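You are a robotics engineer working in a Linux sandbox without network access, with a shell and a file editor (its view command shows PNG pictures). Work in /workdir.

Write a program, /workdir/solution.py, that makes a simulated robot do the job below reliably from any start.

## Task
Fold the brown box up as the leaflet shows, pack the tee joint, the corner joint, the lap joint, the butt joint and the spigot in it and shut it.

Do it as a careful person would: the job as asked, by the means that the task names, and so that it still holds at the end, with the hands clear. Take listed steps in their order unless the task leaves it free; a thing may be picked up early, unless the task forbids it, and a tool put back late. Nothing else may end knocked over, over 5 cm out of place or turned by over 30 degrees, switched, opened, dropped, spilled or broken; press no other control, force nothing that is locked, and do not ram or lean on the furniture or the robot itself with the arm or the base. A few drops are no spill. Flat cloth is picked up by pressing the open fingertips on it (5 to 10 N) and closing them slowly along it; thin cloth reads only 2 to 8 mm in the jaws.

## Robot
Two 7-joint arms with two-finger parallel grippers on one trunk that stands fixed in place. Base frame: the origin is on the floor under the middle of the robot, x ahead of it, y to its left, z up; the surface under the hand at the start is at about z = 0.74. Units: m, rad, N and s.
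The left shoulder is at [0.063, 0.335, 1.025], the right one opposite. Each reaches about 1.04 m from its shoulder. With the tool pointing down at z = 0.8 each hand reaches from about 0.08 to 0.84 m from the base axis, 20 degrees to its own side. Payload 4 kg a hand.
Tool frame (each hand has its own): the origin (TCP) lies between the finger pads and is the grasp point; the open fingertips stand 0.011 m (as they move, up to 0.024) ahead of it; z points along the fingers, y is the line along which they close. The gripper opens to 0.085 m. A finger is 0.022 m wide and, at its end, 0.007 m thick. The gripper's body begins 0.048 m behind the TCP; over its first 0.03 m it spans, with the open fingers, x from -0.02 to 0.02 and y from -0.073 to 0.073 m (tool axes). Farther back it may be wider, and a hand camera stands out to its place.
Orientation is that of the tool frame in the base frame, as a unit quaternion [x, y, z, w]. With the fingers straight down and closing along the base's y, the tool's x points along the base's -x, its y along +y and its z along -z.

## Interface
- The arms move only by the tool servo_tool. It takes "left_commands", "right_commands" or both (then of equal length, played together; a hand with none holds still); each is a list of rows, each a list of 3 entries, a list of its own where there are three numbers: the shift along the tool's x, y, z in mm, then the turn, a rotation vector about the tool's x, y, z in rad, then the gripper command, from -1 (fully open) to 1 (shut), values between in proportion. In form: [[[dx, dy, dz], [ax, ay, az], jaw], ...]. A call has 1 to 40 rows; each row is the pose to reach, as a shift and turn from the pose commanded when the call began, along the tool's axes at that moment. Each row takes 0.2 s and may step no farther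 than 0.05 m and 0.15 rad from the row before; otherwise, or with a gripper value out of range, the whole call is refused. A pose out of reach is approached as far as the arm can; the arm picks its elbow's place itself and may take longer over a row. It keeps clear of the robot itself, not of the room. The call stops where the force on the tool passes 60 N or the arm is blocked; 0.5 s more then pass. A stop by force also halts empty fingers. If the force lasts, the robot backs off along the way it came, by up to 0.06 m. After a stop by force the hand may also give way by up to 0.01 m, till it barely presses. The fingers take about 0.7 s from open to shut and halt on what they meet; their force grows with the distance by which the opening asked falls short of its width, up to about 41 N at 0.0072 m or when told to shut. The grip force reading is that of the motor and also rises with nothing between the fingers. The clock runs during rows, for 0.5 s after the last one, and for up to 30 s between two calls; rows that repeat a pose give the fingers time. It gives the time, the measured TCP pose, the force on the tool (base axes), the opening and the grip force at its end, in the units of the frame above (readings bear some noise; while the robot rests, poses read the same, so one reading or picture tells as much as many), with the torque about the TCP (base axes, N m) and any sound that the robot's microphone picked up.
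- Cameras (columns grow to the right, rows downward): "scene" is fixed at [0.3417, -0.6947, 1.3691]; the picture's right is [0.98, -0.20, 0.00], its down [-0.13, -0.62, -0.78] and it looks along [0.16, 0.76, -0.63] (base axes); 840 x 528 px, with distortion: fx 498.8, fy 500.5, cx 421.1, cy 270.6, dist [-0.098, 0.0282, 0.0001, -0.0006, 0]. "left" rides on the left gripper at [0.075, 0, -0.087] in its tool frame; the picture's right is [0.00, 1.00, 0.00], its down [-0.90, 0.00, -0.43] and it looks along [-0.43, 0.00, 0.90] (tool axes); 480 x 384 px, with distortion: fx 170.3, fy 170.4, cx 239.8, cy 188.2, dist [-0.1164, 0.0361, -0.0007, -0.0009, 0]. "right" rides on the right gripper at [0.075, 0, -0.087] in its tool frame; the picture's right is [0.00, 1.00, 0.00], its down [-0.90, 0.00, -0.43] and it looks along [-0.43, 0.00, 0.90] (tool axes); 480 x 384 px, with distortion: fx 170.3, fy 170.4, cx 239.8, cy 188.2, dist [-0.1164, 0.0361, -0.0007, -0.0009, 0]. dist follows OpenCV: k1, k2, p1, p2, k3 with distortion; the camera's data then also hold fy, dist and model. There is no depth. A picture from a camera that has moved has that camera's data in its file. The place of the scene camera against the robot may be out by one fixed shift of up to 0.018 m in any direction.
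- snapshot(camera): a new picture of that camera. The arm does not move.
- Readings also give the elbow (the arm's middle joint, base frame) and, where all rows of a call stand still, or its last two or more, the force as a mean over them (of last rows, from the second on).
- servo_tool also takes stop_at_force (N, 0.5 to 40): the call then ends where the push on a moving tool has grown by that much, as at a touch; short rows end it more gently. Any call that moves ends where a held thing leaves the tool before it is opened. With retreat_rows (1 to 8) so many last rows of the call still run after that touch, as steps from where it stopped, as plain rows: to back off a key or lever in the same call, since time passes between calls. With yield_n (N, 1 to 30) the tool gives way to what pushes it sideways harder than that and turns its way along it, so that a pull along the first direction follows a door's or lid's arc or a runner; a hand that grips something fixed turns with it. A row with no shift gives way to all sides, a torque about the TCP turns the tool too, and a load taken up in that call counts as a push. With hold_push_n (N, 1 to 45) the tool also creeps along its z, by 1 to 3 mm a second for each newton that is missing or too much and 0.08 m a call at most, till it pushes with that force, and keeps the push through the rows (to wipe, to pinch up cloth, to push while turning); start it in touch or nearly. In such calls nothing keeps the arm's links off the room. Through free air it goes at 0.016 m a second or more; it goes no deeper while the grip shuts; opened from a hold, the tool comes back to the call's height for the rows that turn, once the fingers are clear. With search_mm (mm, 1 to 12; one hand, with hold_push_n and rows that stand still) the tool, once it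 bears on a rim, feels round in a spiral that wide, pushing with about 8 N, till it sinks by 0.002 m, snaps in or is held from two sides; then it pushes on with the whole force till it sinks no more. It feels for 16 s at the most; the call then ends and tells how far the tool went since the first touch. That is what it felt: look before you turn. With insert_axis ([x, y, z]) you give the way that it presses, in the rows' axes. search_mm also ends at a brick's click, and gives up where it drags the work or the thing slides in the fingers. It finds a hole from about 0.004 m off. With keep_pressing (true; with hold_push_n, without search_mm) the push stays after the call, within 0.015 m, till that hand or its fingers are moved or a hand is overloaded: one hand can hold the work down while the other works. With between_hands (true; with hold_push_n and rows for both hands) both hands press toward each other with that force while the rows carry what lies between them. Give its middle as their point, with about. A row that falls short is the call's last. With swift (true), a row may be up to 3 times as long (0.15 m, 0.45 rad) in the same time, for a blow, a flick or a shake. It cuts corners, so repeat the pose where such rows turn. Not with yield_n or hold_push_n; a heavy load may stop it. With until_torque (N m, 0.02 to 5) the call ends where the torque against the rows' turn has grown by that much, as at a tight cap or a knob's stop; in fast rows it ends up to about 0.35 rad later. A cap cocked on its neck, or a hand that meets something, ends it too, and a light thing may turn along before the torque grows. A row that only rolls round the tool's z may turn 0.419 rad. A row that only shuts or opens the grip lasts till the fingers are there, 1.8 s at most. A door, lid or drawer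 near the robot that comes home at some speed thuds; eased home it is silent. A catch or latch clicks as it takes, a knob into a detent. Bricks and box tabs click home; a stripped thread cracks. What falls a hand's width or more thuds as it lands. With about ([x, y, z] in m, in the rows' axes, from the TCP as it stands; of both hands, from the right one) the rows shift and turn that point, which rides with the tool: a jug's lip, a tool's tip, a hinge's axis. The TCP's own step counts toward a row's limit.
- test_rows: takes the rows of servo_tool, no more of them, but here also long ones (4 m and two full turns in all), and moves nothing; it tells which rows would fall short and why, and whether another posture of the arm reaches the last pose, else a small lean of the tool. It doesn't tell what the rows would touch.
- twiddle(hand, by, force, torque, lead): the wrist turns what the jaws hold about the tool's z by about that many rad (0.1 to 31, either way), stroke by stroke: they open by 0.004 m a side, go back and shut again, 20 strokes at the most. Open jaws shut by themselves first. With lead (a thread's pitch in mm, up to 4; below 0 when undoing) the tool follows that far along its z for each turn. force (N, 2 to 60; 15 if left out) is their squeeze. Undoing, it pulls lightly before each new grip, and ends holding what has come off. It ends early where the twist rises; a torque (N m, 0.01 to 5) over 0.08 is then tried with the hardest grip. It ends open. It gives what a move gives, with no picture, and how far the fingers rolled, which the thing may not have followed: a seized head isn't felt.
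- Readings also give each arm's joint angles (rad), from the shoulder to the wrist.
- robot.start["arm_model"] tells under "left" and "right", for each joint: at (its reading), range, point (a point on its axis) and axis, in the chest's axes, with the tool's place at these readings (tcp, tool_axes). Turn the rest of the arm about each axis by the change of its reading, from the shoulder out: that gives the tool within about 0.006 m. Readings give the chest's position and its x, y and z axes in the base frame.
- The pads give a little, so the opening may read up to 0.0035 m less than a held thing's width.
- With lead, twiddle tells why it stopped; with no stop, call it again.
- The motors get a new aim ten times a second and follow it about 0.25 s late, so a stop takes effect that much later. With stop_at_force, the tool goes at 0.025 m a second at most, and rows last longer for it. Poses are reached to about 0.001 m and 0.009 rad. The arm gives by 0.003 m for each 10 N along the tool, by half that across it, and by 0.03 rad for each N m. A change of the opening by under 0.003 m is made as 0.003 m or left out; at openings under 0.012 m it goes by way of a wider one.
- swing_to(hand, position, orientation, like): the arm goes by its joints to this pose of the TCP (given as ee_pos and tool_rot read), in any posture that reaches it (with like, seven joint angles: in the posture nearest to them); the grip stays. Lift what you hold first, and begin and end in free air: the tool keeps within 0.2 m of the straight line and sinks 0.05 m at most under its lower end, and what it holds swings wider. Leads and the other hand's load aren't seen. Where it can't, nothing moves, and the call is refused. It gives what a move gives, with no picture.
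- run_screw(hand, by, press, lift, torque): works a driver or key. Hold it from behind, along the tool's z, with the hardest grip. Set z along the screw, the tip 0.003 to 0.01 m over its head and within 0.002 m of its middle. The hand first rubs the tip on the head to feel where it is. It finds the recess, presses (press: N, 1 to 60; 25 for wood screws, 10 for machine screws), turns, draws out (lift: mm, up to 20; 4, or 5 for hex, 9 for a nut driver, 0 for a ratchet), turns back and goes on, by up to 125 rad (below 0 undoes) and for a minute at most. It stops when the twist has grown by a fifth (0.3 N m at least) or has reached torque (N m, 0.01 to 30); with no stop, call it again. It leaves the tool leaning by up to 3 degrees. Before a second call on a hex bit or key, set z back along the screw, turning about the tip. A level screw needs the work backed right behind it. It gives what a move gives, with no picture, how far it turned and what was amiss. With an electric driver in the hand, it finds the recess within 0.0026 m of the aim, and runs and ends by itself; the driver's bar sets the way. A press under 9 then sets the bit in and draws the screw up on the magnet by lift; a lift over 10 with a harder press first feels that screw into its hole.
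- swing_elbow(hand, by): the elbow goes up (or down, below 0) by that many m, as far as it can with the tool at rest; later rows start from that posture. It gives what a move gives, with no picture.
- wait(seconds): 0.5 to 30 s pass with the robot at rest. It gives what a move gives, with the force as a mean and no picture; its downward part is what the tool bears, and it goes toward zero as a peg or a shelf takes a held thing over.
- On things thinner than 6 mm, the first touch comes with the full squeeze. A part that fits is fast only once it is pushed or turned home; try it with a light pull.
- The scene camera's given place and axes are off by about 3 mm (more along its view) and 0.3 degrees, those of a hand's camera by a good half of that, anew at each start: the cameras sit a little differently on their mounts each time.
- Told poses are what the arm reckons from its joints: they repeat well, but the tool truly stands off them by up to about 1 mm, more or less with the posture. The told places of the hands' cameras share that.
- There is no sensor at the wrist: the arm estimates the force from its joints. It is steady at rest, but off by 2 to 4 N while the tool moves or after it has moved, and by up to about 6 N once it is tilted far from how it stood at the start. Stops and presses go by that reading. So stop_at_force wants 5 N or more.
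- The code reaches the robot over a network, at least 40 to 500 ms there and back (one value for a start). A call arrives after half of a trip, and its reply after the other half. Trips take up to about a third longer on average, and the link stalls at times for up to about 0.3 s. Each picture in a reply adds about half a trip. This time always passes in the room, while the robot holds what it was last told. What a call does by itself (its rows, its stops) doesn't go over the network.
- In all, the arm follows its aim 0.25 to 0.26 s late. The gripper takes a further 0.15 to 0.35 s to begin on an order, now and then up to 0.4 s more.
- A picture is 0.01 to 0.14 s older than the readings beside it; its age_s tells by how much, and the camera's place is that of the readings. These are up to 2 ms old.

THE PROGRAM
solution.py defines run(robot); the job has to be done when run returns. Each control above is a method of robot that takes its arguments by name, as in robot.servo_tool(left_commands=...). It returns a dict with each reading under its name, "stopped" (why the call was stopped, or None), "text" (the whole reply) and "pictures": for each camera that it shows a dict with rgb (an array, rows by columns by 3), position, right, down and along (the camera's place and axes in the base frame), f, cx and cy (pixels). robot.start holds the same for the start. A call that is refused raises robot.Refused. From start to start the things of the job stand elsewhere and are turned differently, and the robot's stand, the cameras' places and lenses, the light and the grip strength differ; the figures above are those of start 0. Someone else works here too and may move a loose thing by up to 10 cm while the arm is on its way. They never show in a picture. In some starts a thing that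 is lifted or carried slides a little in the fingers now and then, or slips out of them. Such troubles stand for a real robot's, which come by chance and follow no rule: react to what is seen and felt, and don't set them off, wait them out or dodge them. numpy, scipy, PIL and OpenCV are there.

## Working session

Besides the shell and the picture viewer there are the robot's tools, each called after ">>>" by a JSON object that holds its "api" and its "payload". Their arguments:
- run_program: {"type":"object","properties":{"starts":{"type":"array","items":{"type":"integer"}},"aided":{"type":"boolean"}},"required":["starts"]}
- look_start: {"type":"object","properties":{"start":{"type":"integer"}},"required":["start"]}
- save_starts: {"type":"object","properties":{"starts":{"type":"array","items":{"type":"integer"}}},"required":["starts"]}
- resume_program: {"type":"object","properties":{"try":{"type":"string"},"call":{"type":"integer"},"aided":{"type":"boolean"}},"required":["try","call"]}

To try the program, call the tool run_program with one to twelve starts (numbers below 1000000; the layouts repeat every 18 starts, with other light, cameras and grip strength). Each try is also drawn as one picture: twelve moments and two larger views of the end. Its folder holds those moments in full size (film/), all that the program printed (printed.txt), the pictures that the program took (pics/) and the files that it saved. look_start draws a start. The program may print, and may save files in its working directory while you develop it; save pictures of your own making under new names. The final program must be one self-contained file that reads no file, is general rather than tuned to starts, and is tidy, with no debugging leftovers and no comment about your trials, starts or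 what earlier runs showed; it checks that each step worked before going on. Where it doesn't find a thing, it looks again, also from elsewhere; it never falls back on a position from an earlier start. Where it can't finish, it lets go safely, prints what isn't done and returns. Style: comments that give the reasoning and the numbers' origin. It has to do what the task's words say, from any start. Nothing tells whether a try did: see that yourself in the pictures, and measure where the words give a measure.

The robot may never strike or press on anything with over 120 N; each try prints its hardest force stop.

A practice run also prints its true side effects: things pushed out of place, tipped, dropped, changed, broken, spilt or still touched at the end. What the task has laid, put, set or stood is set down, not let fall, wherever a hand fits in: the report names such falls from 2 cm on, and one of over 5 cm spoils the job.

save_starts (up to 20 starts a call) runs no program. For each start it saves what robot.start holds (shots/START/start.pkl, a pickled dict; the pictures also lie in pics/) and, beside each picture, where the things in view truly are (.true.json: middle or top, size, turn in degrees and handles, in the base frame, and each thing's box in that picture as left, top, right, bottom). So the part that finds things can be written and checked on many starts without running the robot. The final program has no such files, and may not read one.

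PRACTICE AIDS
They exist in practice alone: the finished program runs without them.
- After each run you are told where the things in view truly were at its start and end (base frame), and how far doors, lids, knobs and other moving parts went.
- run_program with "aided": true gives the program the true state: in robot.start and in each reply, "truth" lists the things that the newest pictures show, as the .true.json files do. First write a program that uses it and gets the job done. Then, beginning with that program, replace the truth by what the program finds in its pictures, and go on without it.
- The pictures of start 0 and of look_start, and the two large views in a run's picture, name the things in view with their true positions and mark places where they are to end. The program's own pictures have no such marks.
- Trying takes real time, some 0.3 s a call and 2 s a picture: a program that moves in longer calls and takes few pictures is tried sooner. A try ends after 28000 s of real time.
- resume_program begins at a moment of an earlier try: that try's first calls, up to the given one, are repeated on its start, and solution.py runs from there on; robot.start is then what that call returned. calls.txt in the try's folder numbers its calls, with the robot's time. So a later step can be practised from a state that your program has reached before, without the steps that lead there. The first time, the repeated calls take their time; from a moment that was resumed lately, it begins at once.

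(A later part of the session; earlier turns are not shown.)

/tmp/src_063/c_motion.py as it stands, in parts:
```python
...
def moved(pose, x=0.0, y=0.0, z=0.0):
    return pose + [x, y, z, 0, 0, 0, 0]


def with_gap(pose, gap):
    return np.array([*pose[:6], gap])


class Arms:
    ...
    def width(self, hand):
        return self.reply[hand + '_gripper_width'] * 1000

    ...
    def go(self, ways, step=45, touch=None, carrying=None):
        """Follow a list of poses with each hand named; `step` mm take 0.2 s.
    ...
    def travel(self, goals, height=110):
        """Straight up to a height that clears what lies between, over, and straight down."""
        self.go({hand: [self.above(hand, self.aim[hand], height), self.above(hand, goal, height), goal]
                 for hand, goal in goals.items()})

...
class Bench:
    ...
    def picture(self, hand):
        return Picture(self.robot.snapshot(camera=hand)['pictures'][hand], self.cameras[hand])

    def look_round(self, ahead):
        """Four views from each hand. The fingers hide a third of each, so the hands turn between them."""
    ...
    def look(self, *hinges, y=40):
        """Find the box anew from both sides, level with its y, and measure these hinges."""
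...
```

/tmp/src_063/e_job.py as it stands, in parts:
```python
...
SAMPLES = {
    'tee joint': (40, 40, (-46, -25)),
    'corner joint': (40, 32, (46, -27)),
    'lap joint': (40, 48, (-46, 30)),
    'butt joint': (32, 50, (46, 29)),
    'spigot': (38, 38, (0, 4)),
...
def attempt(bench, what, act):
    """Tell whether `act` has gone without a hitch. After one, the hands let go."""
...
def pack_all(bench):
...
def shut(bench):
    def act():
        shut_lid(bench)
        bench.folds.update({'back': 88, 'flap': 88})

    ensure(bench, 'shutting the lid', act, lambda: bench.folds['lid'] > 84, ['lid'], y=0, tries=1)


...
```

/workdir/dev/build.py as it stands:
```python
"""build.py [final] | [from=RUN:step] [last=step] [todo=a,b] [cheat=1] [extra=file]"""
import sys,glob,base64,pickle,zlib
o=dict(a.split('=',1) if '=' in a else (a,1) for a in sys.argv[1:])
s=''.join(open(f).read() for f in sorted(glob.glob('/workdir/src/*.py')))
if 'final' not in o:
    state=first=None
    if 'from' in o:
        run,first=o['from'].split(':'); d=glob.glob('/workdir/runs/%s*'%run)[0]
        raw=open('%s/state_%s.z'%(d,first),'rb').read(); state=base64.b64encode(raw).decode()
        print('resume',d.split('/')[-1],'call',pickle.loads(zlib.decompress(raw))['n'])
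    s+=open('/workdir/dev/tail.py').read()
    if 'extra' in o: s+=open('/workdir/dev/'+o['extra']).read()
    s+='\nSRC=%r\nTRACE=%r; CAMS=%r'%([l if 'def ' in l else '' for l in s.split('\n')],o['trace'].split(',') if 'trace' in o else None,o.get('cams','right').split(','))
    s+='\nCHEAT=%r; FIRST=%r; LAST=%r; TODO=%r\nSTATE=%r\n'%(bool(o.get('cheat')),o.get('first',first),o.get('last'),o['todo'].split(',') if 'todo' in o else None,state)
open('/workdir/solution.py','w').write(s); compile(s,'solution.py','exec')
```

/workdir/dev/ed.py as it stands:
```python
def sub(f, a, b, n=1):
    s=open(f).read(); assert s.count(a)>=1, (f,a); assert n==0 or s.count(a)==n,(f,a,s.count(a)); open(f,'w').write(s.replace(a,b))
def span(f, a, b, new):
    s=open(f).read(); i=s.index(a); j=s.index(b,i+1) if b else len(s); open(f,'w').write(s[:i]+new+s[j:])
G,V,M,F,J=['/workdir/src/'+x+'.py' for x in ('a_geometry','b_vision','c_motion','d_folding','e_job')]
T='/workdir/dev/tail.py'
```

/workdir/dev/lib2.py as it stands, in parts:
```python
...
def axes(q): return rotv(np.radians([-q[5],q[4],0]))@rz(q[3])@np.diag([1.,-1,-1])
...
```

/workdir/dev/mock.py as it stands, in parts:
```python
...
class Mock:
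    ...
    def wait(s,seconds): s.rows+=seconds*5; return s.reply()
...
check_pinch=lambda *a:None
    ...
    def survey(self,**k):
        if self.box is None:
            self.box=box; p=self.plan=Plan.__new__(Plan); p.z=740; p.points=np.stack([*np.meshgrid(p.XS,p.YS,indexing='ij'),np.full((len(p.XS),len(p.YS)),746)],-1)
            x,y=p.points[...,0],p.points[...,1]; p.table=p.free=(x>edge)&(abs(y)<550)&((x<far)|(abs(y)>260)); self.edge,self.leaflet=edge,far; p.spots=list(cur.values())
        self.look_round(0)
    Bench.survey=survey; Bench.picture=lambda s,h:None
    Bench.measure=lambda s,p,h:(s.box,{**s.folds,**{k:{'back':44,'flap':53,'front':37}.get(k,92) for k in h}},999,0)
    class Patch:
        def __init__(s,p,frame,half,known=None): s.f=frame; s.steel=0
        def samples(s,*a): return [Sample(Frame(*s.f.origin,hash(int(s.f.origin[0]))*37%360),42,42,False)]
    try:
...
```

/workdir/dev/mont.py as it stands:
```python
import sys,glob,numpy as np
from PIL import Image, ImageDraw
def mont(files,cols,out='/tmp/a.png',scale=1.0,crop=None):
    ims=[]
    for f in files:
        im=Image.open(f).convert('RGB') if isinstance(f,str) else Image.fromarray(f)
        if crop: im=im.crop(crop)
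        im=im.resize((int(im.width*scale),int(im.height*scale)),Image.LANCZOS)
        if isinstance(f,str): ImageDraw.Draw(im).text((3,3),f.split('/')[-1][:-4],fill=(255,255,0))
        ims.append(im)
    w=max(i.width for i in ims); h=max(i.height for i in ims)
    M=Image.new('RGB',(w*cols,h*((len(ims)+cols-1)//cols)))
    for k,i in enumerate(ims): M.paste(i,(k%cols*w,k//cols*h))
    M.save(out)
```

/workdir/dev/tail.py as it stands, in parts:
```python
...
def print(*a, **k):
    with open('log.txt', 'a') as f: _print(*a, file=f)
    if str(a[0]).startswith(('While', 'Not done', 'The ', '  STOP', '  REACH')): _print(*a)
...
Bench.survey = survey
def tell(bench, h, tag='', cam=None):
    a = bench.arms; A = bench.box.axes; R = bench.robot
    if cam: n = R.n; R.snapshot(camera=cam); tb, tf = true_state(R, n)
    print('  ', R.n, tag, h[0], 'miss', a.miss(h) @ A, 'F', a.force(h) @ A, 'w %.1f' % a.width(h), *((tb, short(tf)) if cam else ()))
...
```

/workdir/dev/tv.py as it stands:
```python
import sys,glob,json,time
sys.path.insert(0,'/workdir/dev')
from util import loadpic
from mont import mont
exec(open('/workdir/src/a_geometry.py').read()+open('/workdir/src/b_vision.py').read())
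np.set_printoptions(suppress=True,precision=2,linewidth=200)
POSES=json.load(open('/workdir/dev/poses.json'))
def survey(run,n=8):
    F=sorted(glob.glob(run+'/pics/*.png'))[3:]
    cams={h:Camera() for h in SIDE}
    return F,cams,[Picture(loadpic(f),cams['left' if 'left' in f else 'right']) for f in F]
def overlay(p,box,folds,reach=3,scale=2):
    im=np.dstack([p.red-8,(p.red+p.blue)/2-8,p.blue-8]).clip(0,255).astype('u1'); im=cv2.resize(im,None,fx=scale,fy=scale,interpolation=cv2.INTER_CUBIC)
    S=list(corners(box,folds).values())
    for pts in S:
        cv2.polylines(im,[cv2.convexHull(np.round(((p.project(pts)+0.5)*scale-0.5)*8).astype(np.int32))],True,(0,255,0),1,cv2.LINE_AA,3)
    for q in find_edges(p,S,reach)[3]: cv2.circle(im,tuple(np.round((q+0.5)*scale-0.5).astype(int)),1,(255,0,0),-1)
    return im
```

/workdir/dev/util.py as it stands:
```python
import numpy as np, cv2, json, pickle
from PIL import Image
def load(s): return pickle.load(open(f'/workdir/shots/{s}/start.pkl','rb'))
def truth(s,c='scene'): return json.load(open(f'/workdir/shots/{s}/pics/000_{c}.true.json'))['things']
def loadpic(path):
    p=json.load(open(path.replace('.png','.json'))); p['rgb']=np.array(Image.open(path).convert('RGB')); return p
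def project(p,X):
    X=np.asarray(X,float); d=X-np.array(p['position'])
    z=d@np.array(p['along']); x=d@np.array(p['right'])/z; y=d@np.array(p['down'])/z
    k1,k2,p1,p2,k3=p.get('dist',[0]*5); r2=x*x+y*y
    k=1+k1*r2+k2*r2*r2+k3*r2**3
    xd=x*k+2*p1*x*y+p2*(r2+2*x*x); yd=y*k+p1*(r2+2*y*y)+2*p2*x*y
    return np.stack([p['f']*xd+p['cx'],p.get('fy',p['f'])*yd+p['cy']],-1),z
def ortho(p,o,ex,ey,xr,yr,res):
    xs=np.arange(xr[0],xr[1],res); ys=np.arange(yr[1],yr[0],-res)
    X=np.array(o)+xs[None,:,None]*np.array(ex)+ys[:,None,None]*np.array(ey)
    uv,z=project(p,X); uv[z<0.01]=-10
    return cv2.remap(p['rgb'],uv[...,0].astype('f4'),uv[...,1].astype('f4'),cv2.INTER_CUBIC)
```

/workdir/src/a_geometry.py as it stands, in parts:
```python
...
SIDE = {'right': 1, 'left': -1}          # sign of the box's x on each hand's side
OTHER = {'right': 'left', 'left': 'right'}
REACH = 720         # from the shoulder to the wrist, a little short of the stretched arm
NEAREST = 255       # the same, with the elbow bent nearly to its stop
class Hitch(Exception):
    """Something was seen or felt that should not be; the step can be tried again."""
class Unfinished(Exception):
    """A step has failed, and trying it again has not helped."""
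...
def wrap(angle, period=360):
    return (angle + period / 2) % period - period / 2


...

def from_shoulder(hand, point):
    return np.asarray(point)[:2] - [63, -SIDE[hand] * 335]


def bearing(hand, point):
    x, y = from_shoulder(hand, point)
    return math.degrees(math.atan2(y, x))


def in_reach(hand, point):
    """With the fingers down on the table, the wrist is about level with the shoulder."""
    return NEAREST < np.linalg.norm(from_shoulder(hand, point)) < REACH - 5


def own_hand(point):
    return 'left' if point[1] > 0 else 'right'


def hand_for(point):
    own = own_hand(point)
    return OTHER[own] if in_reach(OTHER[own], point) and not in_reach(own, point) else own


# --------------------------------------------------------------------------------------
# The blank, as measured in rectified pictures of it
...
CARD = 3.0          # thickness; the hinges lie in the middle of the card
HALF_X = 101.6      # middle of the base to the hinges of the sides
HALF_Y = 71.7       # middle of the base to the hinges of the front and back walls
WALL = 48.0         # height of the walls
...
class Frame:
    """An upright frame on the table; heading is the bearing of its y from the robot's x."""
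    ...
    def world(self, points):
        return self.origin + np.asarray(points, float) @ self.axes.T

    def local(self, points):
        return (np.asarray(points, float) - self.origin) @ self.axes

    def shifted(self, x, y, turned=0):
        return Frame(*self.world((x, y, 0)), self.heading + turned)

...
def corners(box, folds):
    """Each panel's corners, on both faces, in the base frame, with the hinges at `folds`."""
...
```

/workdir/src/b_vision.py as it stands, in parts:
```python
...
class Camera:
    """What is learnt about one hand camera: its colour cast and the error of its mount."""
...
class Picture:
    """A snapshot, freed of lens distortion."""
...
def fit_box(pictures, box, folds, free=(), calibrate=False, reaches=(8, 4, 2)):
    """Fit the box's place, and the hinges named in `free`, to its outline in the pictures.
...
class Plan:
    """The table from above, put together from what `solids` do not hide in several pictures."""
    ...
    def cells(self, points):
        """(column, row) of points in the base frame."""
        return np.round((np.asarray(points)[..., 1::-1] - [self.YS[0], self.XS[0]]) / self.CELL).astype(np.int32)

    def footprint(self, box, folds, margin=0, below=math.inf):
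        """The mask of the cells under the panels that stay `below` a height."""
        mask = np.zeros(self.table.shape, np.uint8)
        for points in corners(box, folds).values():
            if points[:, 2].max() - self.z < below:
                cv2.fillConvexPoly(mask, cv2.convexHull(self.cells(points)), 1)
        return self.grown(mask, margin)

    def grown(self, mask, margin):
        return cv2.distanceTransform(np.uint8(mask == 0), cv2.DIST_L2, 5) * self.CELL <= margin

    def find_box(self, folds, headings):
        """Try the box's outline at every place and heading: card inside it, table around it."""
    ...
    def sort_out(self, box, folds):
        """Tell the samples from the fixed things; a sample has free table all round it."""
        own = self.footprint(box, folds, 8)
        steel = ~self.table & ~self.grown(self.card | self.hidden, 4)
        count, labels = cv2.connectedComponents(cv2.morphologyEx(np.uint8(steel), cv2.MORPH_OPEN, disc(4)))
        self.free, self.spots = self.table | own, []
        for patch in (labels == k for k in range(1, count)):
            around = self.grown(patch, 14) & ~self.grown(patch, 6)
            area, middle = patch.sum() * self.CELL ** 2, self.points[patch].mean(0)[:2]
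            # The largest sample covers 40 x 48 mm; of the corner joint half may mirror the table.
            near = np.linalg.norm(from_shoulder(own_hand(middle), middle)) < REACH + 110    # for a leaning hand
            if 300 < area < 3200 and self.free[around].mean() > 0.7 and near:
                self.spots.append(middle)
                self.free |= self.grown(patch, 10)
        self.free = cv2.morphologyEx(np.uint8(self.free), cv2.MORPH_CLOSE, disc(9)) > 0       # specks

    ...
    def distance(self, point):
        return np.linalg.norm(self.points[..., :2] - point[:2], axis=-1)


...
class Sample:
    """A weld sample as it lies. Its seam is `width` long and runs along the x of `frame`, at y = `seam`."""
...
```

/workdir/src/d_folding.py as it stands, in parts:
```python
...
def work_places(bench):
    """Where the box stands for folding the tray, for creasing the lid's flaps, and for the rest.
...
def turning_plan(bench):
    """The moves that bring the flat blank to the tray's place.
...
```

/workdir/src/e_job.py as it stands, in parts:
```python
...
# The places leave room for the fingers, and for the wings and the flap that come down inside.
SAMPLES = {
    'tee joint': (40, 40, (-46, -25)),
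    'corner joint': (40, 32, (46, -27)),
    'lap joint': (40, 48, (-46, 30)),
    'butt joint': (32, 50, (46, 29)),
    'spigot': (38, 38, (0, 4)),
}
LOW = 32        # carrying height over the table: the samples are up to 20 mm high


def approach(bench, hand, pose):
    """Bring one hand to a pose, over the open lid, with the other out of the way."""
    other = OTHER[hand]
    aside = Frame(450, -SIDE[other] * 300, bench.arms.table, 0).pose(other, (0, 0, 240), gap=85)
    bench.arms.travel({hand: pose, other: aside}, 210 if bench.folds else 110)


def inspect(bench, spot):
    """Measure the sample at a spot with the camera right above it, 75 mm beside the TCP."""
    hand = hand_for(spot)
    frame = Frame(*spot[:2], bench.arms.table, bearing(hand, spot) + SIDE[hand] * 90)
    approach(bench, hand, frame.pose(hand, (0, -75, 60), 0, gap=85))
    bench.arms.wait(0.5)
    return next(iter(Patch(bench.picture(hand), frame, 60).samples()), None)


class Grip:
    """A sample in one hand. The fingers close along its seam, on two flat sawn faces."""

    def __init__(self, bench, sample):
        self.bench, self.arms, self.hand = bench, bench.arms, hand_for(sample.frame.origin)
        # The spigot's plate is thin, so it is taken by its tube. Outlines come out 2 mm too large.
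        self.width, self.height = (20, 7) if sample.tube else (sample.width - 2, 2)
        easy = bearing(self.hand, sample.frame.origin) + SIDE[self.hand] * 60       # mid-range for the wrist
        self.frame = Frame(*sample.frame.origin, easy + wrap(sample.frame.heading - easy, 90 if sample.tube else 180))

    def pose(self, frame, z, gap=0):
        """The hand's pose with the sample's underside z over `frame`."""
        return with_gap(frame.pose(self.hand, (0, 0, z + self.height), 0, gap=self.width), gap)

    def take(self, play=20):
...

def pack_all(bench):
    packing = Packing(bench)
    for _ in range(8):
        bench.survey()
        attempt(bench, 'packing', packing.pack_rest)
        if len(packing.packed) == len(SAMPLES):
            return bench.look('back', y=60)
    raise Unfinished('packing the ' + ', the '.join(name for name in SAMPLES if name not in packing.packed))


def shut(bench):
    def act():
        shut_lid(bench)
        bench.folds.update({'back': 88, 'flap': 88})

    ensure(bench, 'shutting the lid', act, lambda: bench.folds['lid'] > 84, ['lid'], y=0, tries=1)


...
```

View /tmp/a.png

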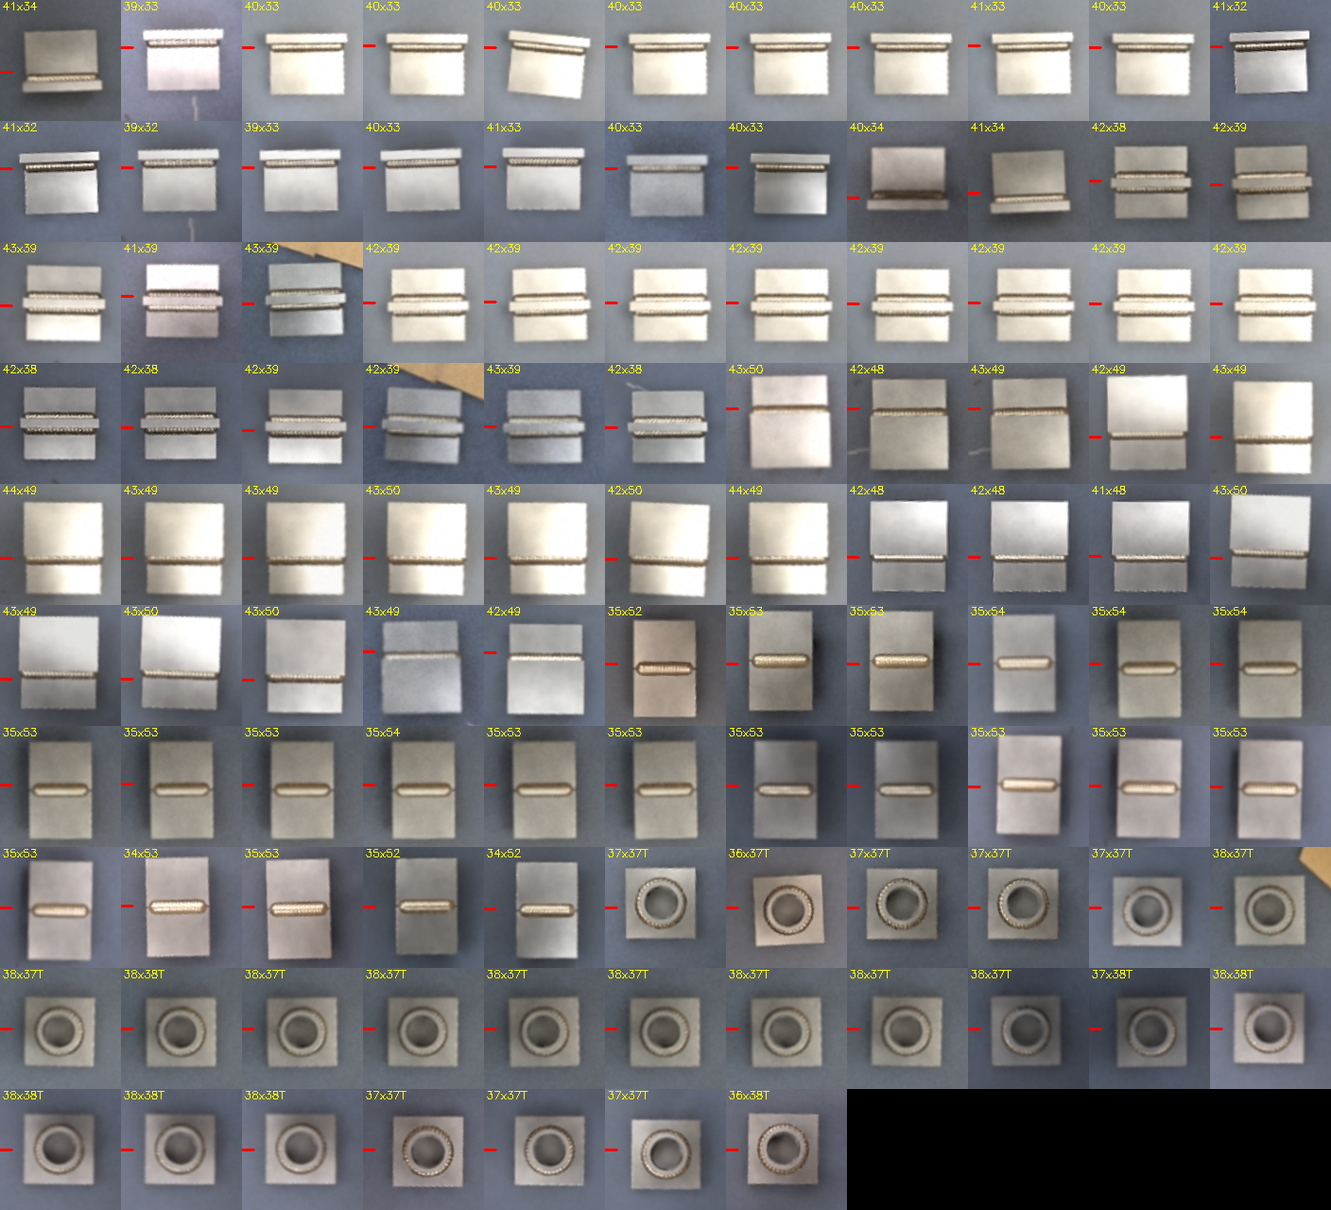

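```bash
cd /workdir; python3 - <<'E'
exec(open('/workdir/dev/ed.py').read())
span(J,"SAMPLES = {","# ----------",'''SAMPLES = {
    'tee joint': (40, 40, (46, -25)),
    'corner joint': (40, 32, (-46, -27)),
    'lap joint': (40, 48, (-46, 30)),
    'butt joint': (32, 50, (46, 29)),
    'spigot': (38, 38, (0, 4)),
}
LOW = 24        # carrying height: just over the other samples, which are up to 20 high


def approach(bench, hand, pose):
    """Bring one hand to a pose, over the open lid, with the other out of the way."""
    other = OTHER[hand]
    aside = Frame(450, -SIDE[other] * 300, bench.arms.table, 0).pose(other, (0, 0, 240), gap=85)
    bench.arms.travel({hand: pose, other: aside}, 210 if bench.folds else 110)


def handy(hand, frame, period):
    """The frame, turned by whole periods to where the wrist is in the middle of its range."""
    easy = bearing(hand, frame.origin) + SIDE[hand] * 60
    return Frame(*frame.origin, easy + wrap(frame.heading - easy, period))


def rake(bench, spot):
    """Draw a sample into reach. Leaning by 30 degrees, the hand gets 155 mm farther or nearer."""
    hand = own_hand(spot)
    ahead = np.array([450, -SIDE[hand] * 335]) - spot
    frame = handy(hand, Frame(*spot, bench.arms.table, math.degrees(math.atan2(ahead[1], ahead[0]))), 180)
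    toward = np.array([0, np.sign(ahead @ frame.axes[:2, 1])])
    way = next(way for way in range(0, 400, 10) if in_reach(hand, frame.world((*toward * way, 0)))) + 25

    def at(along, z):
        return frame.pose(hand, (*toward * along, z), 0, toward * 30, 20, toward * 11)

    approach(bench, hand, at(-45, 40))
    bench.arms.go({hand: [at(-45, 1), at(way - 20, 1), at(way - 30, 1), at(way - 30, 40)]}, step=10)
    return frame.world((*toward * way, 0))[:2]


def inspect(bench, spot):
    """Measure the sample at a spot with the camera right above it, 75 mm beside the TCP."""
    if not in_reach(hand_for(spot), spot):
        spot = rake(bench, spot)
    hand = hand_for(spot)
    frame = Frame(*spot, bench.arms.table, bearing(hand, spot) + SIDE[hand] * 90)
    approach(bench, hand, frame.pose(hand, (0, -75, 60), 0, gap=85))
    bench.arms.wait(0.5)
    return next(iter(Patch(bench.picture(hand), frame, 60).samples()), None)


class Grip:
    """A sample in one hand. The fingers close along its seam, on two sawn faces, or else across it."""

    def __init__(self, bench, sample, across=False):
        self.bench, self.arms, self.hand = bench, bench.arms, hand_for(sample.frame.origin)
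        self.frame = handy(self.hand, sample.frame.shifted(0, 0, 90 * across), 180)
        # Some plates are only 4 thick, so the pads take hold of the spigot's tube, and of the
        # others at the seam, where the upright is. Outlines come out 2 mm too large.
        size = sample.length if across else sample.width
        self.width, self.height = (20, 7) if sample.tube else (size - 2, 1)
        self.offset = 0.8 * self.frame.local(sample.frame.world((0, sample.seam, 0)))[1]

    def pose(self, frame, z, gap=0):
        """The hand's pose with the sample's underside z over `frame`."""
        return with_gap(frame.pose(self.hand, (0, self.offset, z + self.height), 0, gap=self.width), gap)

    def clears_walls(self, play):
        """Level with the top of the walls, the knuckles stand 23 mm farther out than the pads."""
        half = (self.width + play) / 2 + 23
        knuckles = self.frame.world([(x * half, self.offset + y * 15, 0) for x in (-1, 0, 1) for y in (-1, 1)])
        beyond = (abs(self.bench.box.local(knuckles)[:, :2]) - (HALF_X, HALF_Y)).max(1)
        return (beyond > 4).all() or (beyond < -4).all()

    def take(self, play=20):
        arms, hand, frame, wide = self.arms, self.hand, self.frame, self.width + play
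        arms.go({hand: [self.pose(frame, 55, wide)] * 2 + [self.pose(frame, LOW, wide)]}, step=25)
        if arms.go({hand: [self.pose(frame, 2, wide)]}, touch=12):
            raise Hitch('a finger has come down on something')
        arms.go({hand: [self.pose(frame, 0, wide), self.pose(frame, 0)]})
        check_pinch(arms, hand, round(self.width - 7), round(self.width + 7))

    def way_to(self, goal):
        """A way over free table, so that the sample can be taken up again if it slips."""
        bench, plan, start = self.bench, self.bench.plan, self.frame.origin
        reach = plan.distance(-from_shoulder(self.hand, (0, 0)))
        toll = 1.0 + 100 * (plan.grown(~plan.free, 30) | (reach < NEAREST) | (reach > REACH))
        toll += 100 * plan.footprint(bench.box, bench.folds, 25) + 10 * plan.footprint(bench.box, bench.folds, 55)
        for spot in sorted(plan.spots, key=lambda spot: np.linalg.norm(spot - start[:2]))[1:]:
            toll += np.maximum(75 - plan.distance(spot), 0)
        corner = Frame(*plan.corner(start, goal.origin, toll), plan.z, (self.frame.heading + goal.heading) / 2)
        return [self.pose(frame, LOW) for frame in (self.frame, corner)]

    def touch_down(self, way, place):
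        """Carry the sample along a way and lower it by feel. Returns how far it has slid down in the fingers."""
        arms, hand = self.arms, self.hand
        arms.go({hand: [*way, self.pose(place, LOW)]}, carrying=hand)
        arms.go({hand: [self.pose(place, -2)]}, touch=8, carrying=hand)
        return arms.pose(hand)[2] - self.pose(place, 0)[2]

    def put(self, way, place):
        self.touch_down(way, place)
        loose = with_gap(self.arms.pose(self.hand), self.arms.width(self.hand) + 8)
        self.arms.go({self.hand: [loose] * 4 + [moved(loose, z=25), moved(loose, z=70)]}, step=25)


def choose_grip(bench, sample, play):
    """The first grip for which the box's walls leave room, if there is one."""
    grips = (Grip(bench, sample, across) for across in (False, True))
    return next((grip for grip in grips if not bench.folds or grip.clears_walls(play)), None)


def take_up(bench, sample):
    """Take a sample once a last look has shown it in its place: somebody may move it while the hand is on its way."""
    for _ in range(3):
        grip = choose_grip(bench, sample, 20) or Grip(bench, sample)
        approach(bench, grip.hand, grip.pose(grip.frame, 55, 85))
        seen = next(iter(Patch(bench.picture(grip.hand), grip.frame, 55).samples()), None)
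        if seen is None:
            break
        # In this slanting view an upright may hide the seam, so only the outline counts.
        if (np.linalg.norm(seen.frame.origin - sample.frame.origin) < 7
                and (sample.tube or abs(wrap(seen.frame.heading - sample.frame.heading, 90)) < 10)):
            grip.take()
            return grip
        sample = inspect(bench, seen.frame.origin[:2]) or sample
    raise Hitch('the sample is no longer where it was')


def clear_room(bench):
    """Move the samples that lie where the blank will sweep or the fingers will work."""
    plan, missed = bench.plan, False
    frames = [middle.shifted(0, -60) for *_, middles in turning_plan(bench) for middle in middles[::2]]
    room = plan.grown(sum(np.int32(plan.footprint(box, {})) for box in (*frames, *work_places(bench))), 50)
    for k, spot in enumerate(plan.spots):
        if not room[tuple(plan.cells(spot)[::-1])] and in_reach(own_hand(spot), spot):
            continue
        sample = inspect(bench, spot)
        if sample is None:
            missed = True
            continue
        plan.spots[k] = sample.frame.origin[:2]
        hand = hand_for(plan.spots[k])
        good = (~plan.grown(room, 20) & ~plan.grown(~plan.free, 50) & (plan.points[..., 1] * SIDE[hand] < 0)
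                & (abs(plan.distance(-from_shoulder(hand, (0, 0))) - 470) < 170))
        for other in plan.spots[:k] + plan.spots[k + 1:]:
            good &= plan.distance(other) > 95
        if not good.any():
            raise Unfinished('there is no room to put a sample aside')
        aside = plan.points[good][plan.distance(plan.spots[k])[good].argmin(), :2]
        grip = take_up(bench, sample)
        place = Frame(*aside, plan.z, grip.frame.heading)
        grip.put(grip.way_to(place), place)
        plan.spots[k] = aside
    if missed:
        raise Hitch('a sample is no longer where it was')


class Packing:
    """Puts the samples into the open box and keeps track of what is in it."""

    HALF = 105      # of the picture of the box's floor

    def __init__(self, bench):
        self.bench, self.packed, self.lost_over_box = bench, [], None
        self.contents = np.zeros((2 * self.HALF + 1,) * 2, np.uint8)

    def floor(self):
        return Frame(*self.bench.box.world((0, 0, CARD)), self.bench.box.heading)

    def place(self, name, hand):
        """The camera rides toward the robot, clear of the lid; for the spigot the fingers need the lane in the middle."""
        return self.floor().shifted(*SAMPLES[name][2], SIDE[hand] * (90 if name == 'spigot' else 180))

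    def newcomer(self, hand):
        """The patch of the box's floor that shows what has not been there before."""
        approach(self.bench, hand, self.floor().pose(hand, (0, 70, 90), -180, gap=85))
        self.bench.arms.wait(0.5)
        return Patch(self.bench.picture(hand), self.floor(), self.HALF, self.contents)

    def carry_in(self, name, grip):
        """Carry a sample to the box's side, lift it just over the wall and set it in its place.

        It is never higher than it has to be, lest it slip and fall far. Set on the table
        beside the wall, it shows how low it hangs.
        """
        box, place, y = self.bench.box, self.place(name, grip.hand), SAMPLES[name][2][1]
        side = np.sign(box.local(grip.frame.origin)[0])
        gate = Frame(*box.shifted(side * 165, min(y, 0)).origin, place.heading)
        entry = Frame(*self.floor().shifted(side * 46, y).origin, place.heading)
        over = CARD / 2 + WALL + 4 + grip.touch_down(grip.way_to(gate), gate)
        grip.put([grip.pose(gate, over), grip.pose(entry, over - CARD), grip.pose(entry, LOW)], place)

    def set_right(self, name, sample):
        """Take up a sample that has fallen into the box, if the fingers have room, and set it in its place."""
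        grip = choose_grip(self.bench, Sample(sample.frame, sample.width, sample.length, sample.seam, name == 'spigot'), 10)
        if grip:
            place = self.place(name, grip.hand)
            approach(self.bench, grip.hand, grip.pose(grip.frame, 55, grip.width + 10))
            grip.take(10)
            grip.put([grip.pose(grip.frame, LOW), grip.pose(Frame(*grip.frame.origin, place.heading), LOW)], place)

    def pack_one(self, name, sample):
        bench, grip = self.bench, take_up(self.bench, sample)
        went_well = attempt(bench, f'packing the {name}', lambda: self.carry_in(name, grip))
        if not went_well:
            x, y, _ = bench.box.local(bench.arms.pose(grip.hand)[:3])
            self.lost_over_box = name if abs(x) < HALF_X and abs(y) < HALF_Y else None
            bench.look('back', y=60)
        patch = self.newcomer(grip.hand)
        if patch.samples() and not went_well:
            attempt(bench, f'setting the {name} right', lambda: self.set_right(name, patch.samples()[0]))
            patch = self.newcomer(grip.hand)
        if not patch.samples():
            raise Hitch(f'the {name} is not to be seen in the box')
        self.contents |= patch.steel
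        self.packed.append(name)

    def pack_rest(self):
        """Tell the loose samples apart by their sizes, and pack them in the task's order."""
        names, plan = [name for name in SAMPLES if name not in self.packed], self.bench.plan
        loose = [sample for sample in (inspect(self.bench, spot) for spot in plan.spots) if sample]
        plan.spots = [sample.frame.origin[:2] for sample in loose]
        unlike = [[abs(s.width - 2 - SAMPLES[name][0]) + abs(s.length - 1 - SAMPLES[name][1])
                   + 10 * (s.tube != (name == 'spigot')) for s in loose] for name in names]
        found = {names[row]: loose[column] for row, column in zip(*linear_sum_assignment(unlike))}
        for name in names:
            if name in found:
                self.pack_one(name, found[name])
                plan.spots = [spot for spot in plan.spots if (spot != found[name].frame.origin[:2]).any()]
            elif name == self.lost_over_box:        # it is not on the table, so it lies on the others
                self.packed.append(name)
            else:
                raise Hitch(f'the {name} is not to be seen')


''')
span(J,"def pack_all","def shut(",'''def pack_all(bench):
    packing = Packing(bench)
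    for _ in range(20):     # each slip costs a round
        bench.survey()
        if attempt(bench, 'packing', packing.pack_rest):
            return bench.look('back', y=60)
    raise Unfinished('packing the ' + ', the '.join(name for name in SAMPLES if name not in packing.packed))


''')
sub(G,"""def from_shoulder(hand, point):
    return np.asarray(point)[:2] - [63, -SIDE[hand] * 335]
""","""def shoulder(hand):
    return np.array([63, -SIDE[hand] * 335])


def from_shoulder(hand, point):
    return np.asarray(point)[:2] - shoulder(hand)
""")
sub(J,"-from_shoulder(self.hand, (0, 0))","shoulder(self.hand)")
sub(J,"-from_shoulder(hand, (0, 0))","shoulder(hand)")
sub(J,"np.array([450, -SIDE[hand] * 335]) - spot","shoulder(hand) + [390, 0] - spot")
sub('/workdir/dev/mock.py',"{'back':44,'flap':53,'front':37}.get(k,92)","{'back':44,'flap':53,'front':37 if len(h)>1 else 90}.get(k,92)")
sub('/workdir/dev/mock.py',"42,42,False)]","42,42,5,False)]")
sub('/workdir/dev/mock.py',"        self.look_round(0)\n","        self.look_round(0)\n")
E
python3 dev/build.py; python3 dev/mock.py 2>&1 | tail -20 | cut -c1-200
```

```text
0 edge 281 far 804 moves 0 parked 0 t 576 202 {('lift', 'close'): 77, ('hold_down', 'close'): 82}
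1 edge 331 far 841 moves 0 parked 0 t 644 228 {('lift', 'close'): 77, ('hold_down', 'close'): 82}
2 edge 211 far 718 moves 0 parked 0 t 585 202 {('lift', 'close'): 78}
3 edge 385 far 840 moves 0 parked 0 t 605 213 {('lift', 'close'): 77, ('hold_down', 'close'): 81}
4 edge 291 far 766 moves 0 parked 0 t 558 194 {('lift', 'close'): 77, ('hold_down', 'close'): 82}
5 edge 318 far 827 moves 0 parked 0 t 569 202 {('lift', 'close'): 77, ('hold_down', 'close'): 82}
6 edge 216 far 739 moves 0 parked 0 t 589 202 {('lift', 'close'): 77}
7 edge 264 far 787 moves 0 parked 0 t 616 212 {('lift', 'close'): 77, ('hold_down', 'close'): 82}
8 edge 281 far 801 moves 0 parked 0 t 572 202 {('lift', 'close'): 77, ('hold_down', 'close'): 82}
9 edge 199 far 715 moves 0 parked 0 t 592 210 {('lift', 'close'): 78}
10 edge 207 far 718 moves 0 parked 0 t 574 202 {('lift', 'close'): 78}
11 edge 293 far 817 moves 0 parked 0 t 575 202 {('lift', 'close'): 77, ('hold_down', 'close'): 82}
12 edge 292 far 799 moves 0 parked 0 t 632 220 {('lift', 'close'): 77, ('hold_down', 'close'): 82}
13 edge 188 far 704 moves 0 parked 0 t 600 208 {('lift', 'close'): 78}
14 edge 332 far 777 moves 0 parked 0 t 590 199 {('lift', 'close'): 77, ('hold_down', 'close'): 82}
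15 edge 219 far 718 moves 0 parked 0 t 576 202 {('lift', 'close'): 78}
16 edge 335 far 774 moves 0 parked 0 t 602 207 {('lift', 'close'): 77, ('hold_down', 'close'): 82}
17 edge 333 far 856 moves 0 parked 0 t 540 186 {('lift', 'close'): 77, ('hold_down', 'close'): 82}
```

```bash
cd /workdir; python3 - <<'E'
exec(open('/workdir/dev/ed.py').read())
sub(T,"def tell(","""_touch = Grip.touch_down
def touch(self, way, place):
    out = _touch(self, way, place); print('  hang %d %.1f w %.1f' % (self.bench.robot.n, out, self.arms.width(self.hand))); return out
Grip.touch_down = touch
def tell(""")
E
python3 dev/build.py from=063_start133:pack_all
```

```text
resume 063_start133 call 240
```

>>> {"api": "resume_program", "payload": {"try": "063_start133", "call": 240, "aided": true}}

```text
start 133: the program ran to its end; ended at 938 s after 166 calls; force stops 0; side effects: none; picture: runs/066_start133/film.png
truly, at the start (base frame, m): brown box middle [0.562, -0.051, 0.741], turned 76.0 degrees; tee joint middle [0.687, 0.141, 0.75], turned 90.0 degrees; brown box inside top [0.56, -0.051, 0.743], turned 76.0 degrees; corner joint middle [0.577, 0.23, 0.75], turned -91.0 degrees; lap joint middle [0.727, 0.284, 0.748], turned -115.0 degrees; butt joint middle [0.575, -0.299, 0.747], turned 91.0 degrees; spigot middle [0.704, -0.315, 0.75], turned -10.0 degrees; brown box left side middle [0.532, -0.173, 0.741], turned to 0.0 degrees (shut 90.0, open 0.0); brown box left back ear middle [0.439, -0.15, 0.741], turned to 0.0 degrees (shut 90.0, open 0.0); brown box left front ear middle [0.626, -0.197, 0.741], turned to -0.0 degrees (shut 90.0, open 0.0); brown box left lid wing middle [0.351, -0.117, 0.741], turned to 0.0 degrees (shut 90.0, open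 0.0); brown box right back ear middle [0.5, 0.093, 0.741], turned to 0.0 degrees (shut 90.0, open 0.0); brown box right lid wing middle [0.406, 0.106, 0.741], turned to 0.0 degrees (shut 90.0, open 0.0); brown box back wall middle [0.469, -0.028, 0.741], turned to -0.0 degrees (shut 90.0, open 0.0); brown box front wall middle [0.655, -0.074, 0.741], turned to -0.0 degrees (shut 90.0, open 0.0); brown box right side middle [0.592, 0.071, 0.741], turned to -0.0 degrees (shut 90.0, open 0.0)
truly, at the end (base frame, m): brown box right lid wing middle [0.437, -0.158, 0.769], turned to 94.9 degrees (shut 90.0, open 0.0); brown box left lid wing middle [0.436, 0.032, 0.769], turned to 96.1 degrees (shut 90.0, open 0.0); brown box right side middle [0.433, -0.164, 0.766], turned to 90.9 degrees (shut 90.0, open 0.0); brown box left side middle [0.431, 0.038, 0.766], turned to 91.5 degrees (shut 90.0, open 0.0); brown box lid middle [0.439, -0.063, 0.787], turned to 94.7 degrees (shut 90.0, open 0.0); brown box wall top middle [0.363, -0.063, 0.79], turned to 80.4 degrees (shut 90.0, open 0.0); brown box inner wall middle [0.367, -0.063, 0.767], turned to 98.6 degrees (shut 90.0, open 0.0); brown box back wall middle [0.505, -0.062, 0.766], turned to 87.5 degrees (shut 90.0, open 0.0); brown box lid flap middle [0.372, -0.063, 0.765], turned to 85.0 degrees (shut 90.0, open 0.0); brown box front wall middle [0.36, -0.063, 0.766], turned to 89.5 degrees (shut 90.0, open 0.0)
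truly, parts that move: brown box left side turns from 90 (shut) to 0 (open) degrees: 0 at the start, 0 to 92 on the way, 91.5 at the end; brown box left back ear turns from 90 (shut) to 0 (open) degrees: 0 at the start, 0 to 90.1 on the way, 89.5 at the end; brown box left front ear turns from 90 (shut) to 0 (open) degrees: -0 at the start, -0 to 90.3 on the way, 89.6 at the end; brown box left lid wing turns from 90 (shut) to 0 (open) degrees: 0 at the start, 0 to 161.7 on the way, 96.1 at the end; brown box right back ear turns from 90 (shut) to 0 (open) degrees: 0 at the start, 0 to 90.1 on the way, 89.5 at the end; brown box right lid wing turns from 90 (shut) to 0 (open) degrees: 0 at the start, 0 to 159.9 on the way, 94.9 at the end; brown box back wall turns from 90 (shut) to 0 (open) degrees: -0 at the start, -0.2 to 90.5 on the way, 87.5 at the end; brown box front wall turns from 90 (shut) to 0 (open) degrees: -0 at the start, -0 to 90.7 on the way, 89.5 at the end
  STOP 280 stopped in row 10 (left hand): the held thing left the tool; the commanded pose is now the measured one
While packing the tee joint: the sample has slipped out
  STOP 281 stopped in row 1 (left hand): the held thing left the tool; the commanded pose is now the measured one
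While packing: the tee joint is not to be seen in the box
```

```bash
cd /workdir; cat runs/066_start133/log.txt | cut -c1-150
```

```text
== pack_all 240 real 0
survey 252 [439.3 -62.2 739.8] -0.3 edge 385.0 leaflet 865.0 [ 578. -300.] [604. 315.] [ 703. -313.] [732. 288.] [ 832. -587.] [840.  74.]
  moved 269-274 tee jo [840.  73.] [728. 150. 750.] 
  STOP 280 stopped in row 10 (left hand): the held thing left the tool; the commanded pose is now the measured one
While packing the tee joint: the sample has slipped out
  STOP 281 stopped in row 1 (left hand): the held thing left the tool; the commanded pose is now the measured one
  moved 276-286 tee jo [728. 150.] [433. 106. 750.] 
look 287 t=664 [438.  -61.3] -0.2 back=44 n 339 0 | err [2.  0.7] -0.2  front=90 rim=83 inner=96 back=44 flap=50 rs=92 rbe=88 rfe=90 rw=95 ls=92 lbe=8
While packing: the tee joint is not to be seen in the box
survey 304 [439.5 -62.2 739.8] -0.3 edge 385.0 leaflet 865.0 [434. 107.] [ 578. -300.] [604. 315.] [ 703. -313.] [733. 287.]
  hang 326 0.0 w 40.0
  hang 328 0.0 w 40.0
  moved 321-332 tee jo [433. 106.] [ 414. -109.  753.] 
  hang 339 -0.4 w 40.0
  hang 341 -0.4 w 40.0
  moved 334-345 corner [599. 313.] [412. -17. 753.] 
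  hang 352 -0.2 w 40.0
  hang 354 -0.2 w 40.0
  moved 347-358 lap jo [727. 284.] [469. -17. 751.] 
  hang 365 0.1 w 32.0
  hang 367 -0.1 w 32.0
  moved 360-371 butt j [ 575. -299.] [ 469. -108.  750.] 
  hang 378 -0.5 w 21.2
  hang 380 -0.6 w 21.2
  moved 373-384 spigot [ 704. -315.] [444. -61. 753.] 
look 388 t=882 [437.4 -61.8] 0.1 back=44 n 329 0 | err [1.4 0.2] 0.1  front=90 rim=83 inner=96 back=44 flap=50 rs=91 rbe=88 rfe=90 rw=95 ls=92 lbe=89 
== shut 388 real 216
  moved 388-405 corner [412. -16.] [408. -17. 753.] 
  moved 388-405 spigot [444. -61.] [440. -62. 753.] 
look 406 t=937 [432.6 -62.9] -0.1 lid=93 n 284 0 | err [0.6 0.1] -0.1  front=90 rim=80 inner=96 back=44 lid=95 flap=50 rs=91 rbe=90 rfe=90 rw=95 ls=92
real 279
```

```bash
cd /workdir; cat > dev/t11.py <<'E'
"""t11.py RUN first_pic_index: plan of a survey"""
exec(open('/workdir/dev/tv.py').read())
d=glob.glob('/workdir/runs/'+sys.argv[1]+'*')[0]+'/'; L=json.load(open(d+'looks.json'))[0]
cams={h:Camera() for h in SIDE}
for h,(t,c,m) in L['cams'].items(): cams[h].table,cams[h].card,cams[h].mount=t,c,np.array(m)
F=[f for f in sorted(glob.glob(d+'pics/*.png')) if int(f.split('/')[-1][:3])>=int(sys.argv[2])][:8]
P=[Picture(loadpic(f),cams['left' if 'left' in f else 'right']) for f in F]
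box=Frame(*L['box']); folds=L['folds']
p=Plan(P,box.origin[2],corners(box,folds).values()); p.sort_out(box,folds); print(p.spots)
im=np.zeros((*p.table.shape,3),'u1')+128; im[p.table]=(0,0,200); im[p.card]=(200,140,60); im[p.hidden]=0; im[p.free&~p.table]=(0,200,0)
mont([im[::-1,::-1].copy(),*F[4:7]],2,scale=1.3)
E
ls runs/066_start133/pics/*.png | head -16 | xargs -n1 basename | tr '\n' ' '; python3 dev/t11.py 066 1
```

```text
284_left.png 287_right.png 288_left.png 290_right.png 291_left.png 293_right.png 294_left.png 296_right.png 297_left.png 300_right.png 303_left.png 307_right.png 310_left.png 315_right.png 321_left.png 323_left.png [array([ 578.12, -299.65]), array([603.35, 314.51]), array([ 703.26, -312.8 ]), array([732.17, 287.52]), array([ 831.76, -587.29]), array([839.58,  73.73])]
```

View /tmp/a.png

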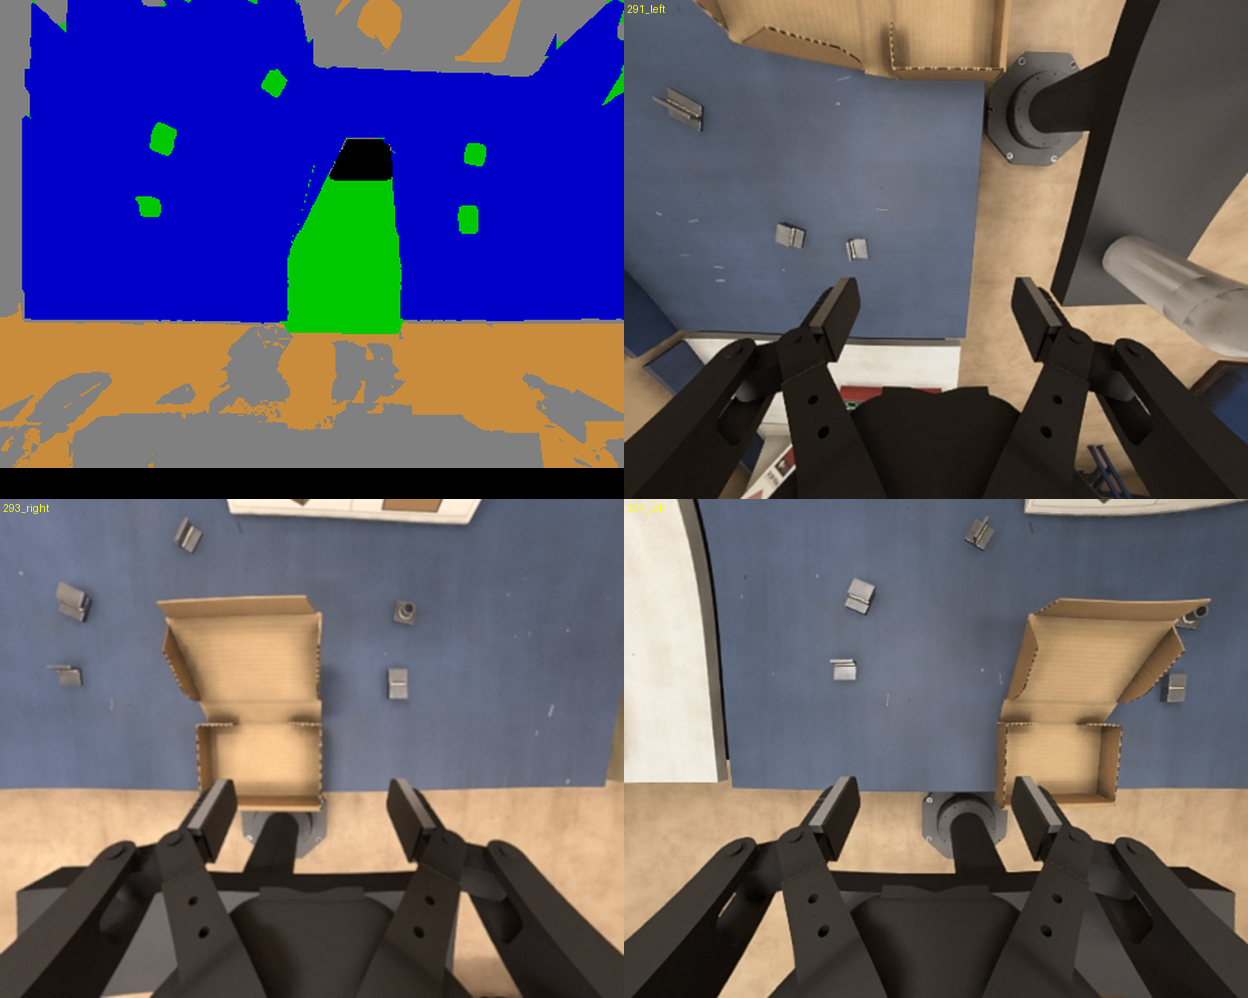

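```bash
cd /workdir; python3 - <<'E'
exec(open('/workdir/dev/ed.py').read())
sub(V,"""            if 300 < area < 3200 and self.free[around].mean() > 0.7 and near:""","""            if 300 < area < 3200 and self.free[around].mean() > 0.7 and near and not around[:, [0, -1]].any():""")
E
cat > dev/t12.py <<'E'
exec(open('/workdir/dev/tv.py').read())
import re
for d in sorted(glob.glob('/workdir/runs/05[3-6]*')+glob.glob('/workdir/runs/06[3-9]*')):
    d+='/'
    try: LL=json.load(open(d+'looks.json'))
    except Exception: continue
    cams={h:Camera() for h in SIDE}
    for h,(t,c,m) in LL[0]['cams'].items(): cams[h].table,cams[h].card,cams[h].mount=t,c,np.array(m)
    F=[f for f in sorted(glob.glob(d+'pics/*.png')) if not f.split('/')[-1].startswith('000') and 'scene' not in f and json.load(open(f[:-4]+'.json'))['position'][2]>1.06]
    S=[l.split() for l in open(d+'log.txt') if l.startswith('survey')]
    if len(F)!=8*len(S): print(d,len(F),len(S)); continue
    for k,s in list(enumerate(S))[:4]:
        n=int(s[1]); L=min([l for l in LL if l['n']>n] or LL[-1:],key=lambda l:l['n'])
        P=[Picture(loadpic(f),cams['left' if 'left' in f else 'right']) for f in F[8*k:8*k+8]]
        v=[float(x) for x in re.findall(r'-?\d+\.?\d*',' '.join(s[2:9]))][:4]
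        box=Frame(*v); folds=L['folds'] if n>100 else {}
        p=Plan(P,box.origin[2],corners(box,folds).values()); p.sort_out(box,folds)
        o=[]
        if folds:
            f=Plan(P,box.origin[2]).find_box(folds,range(-44,45,4))
            for b in (f,box.shifted(30,0,5),box.shifted(-50,20,-10)):
                if b: r=fit_box(P,b,folds,reaches=(24,16,8,4,2)); o.append((box.local(b.origin)[:2].round(),box.local(r[0].origin)[:2].round(),r[2]))
        print(d[-13:],n,len(p.spots),[tuple(int(x) for x in q) for q in p.spots if not in_reach(own_hand(q),q)],*o)
E
python3 dev/t12.py
```

```text
Traceback (most recent call last):
  File "/workdir/dev/t12.py", line 10, in <module>
    S=[l.split() for l in open(d+'log.txt') if l.startswith('survey')]
                          ~~~~^^^^^^^^^^^^^
FileNotFoundError: [Errno 2] No such file or directory: '/workdir/runs/053_start18/log.txt'
```

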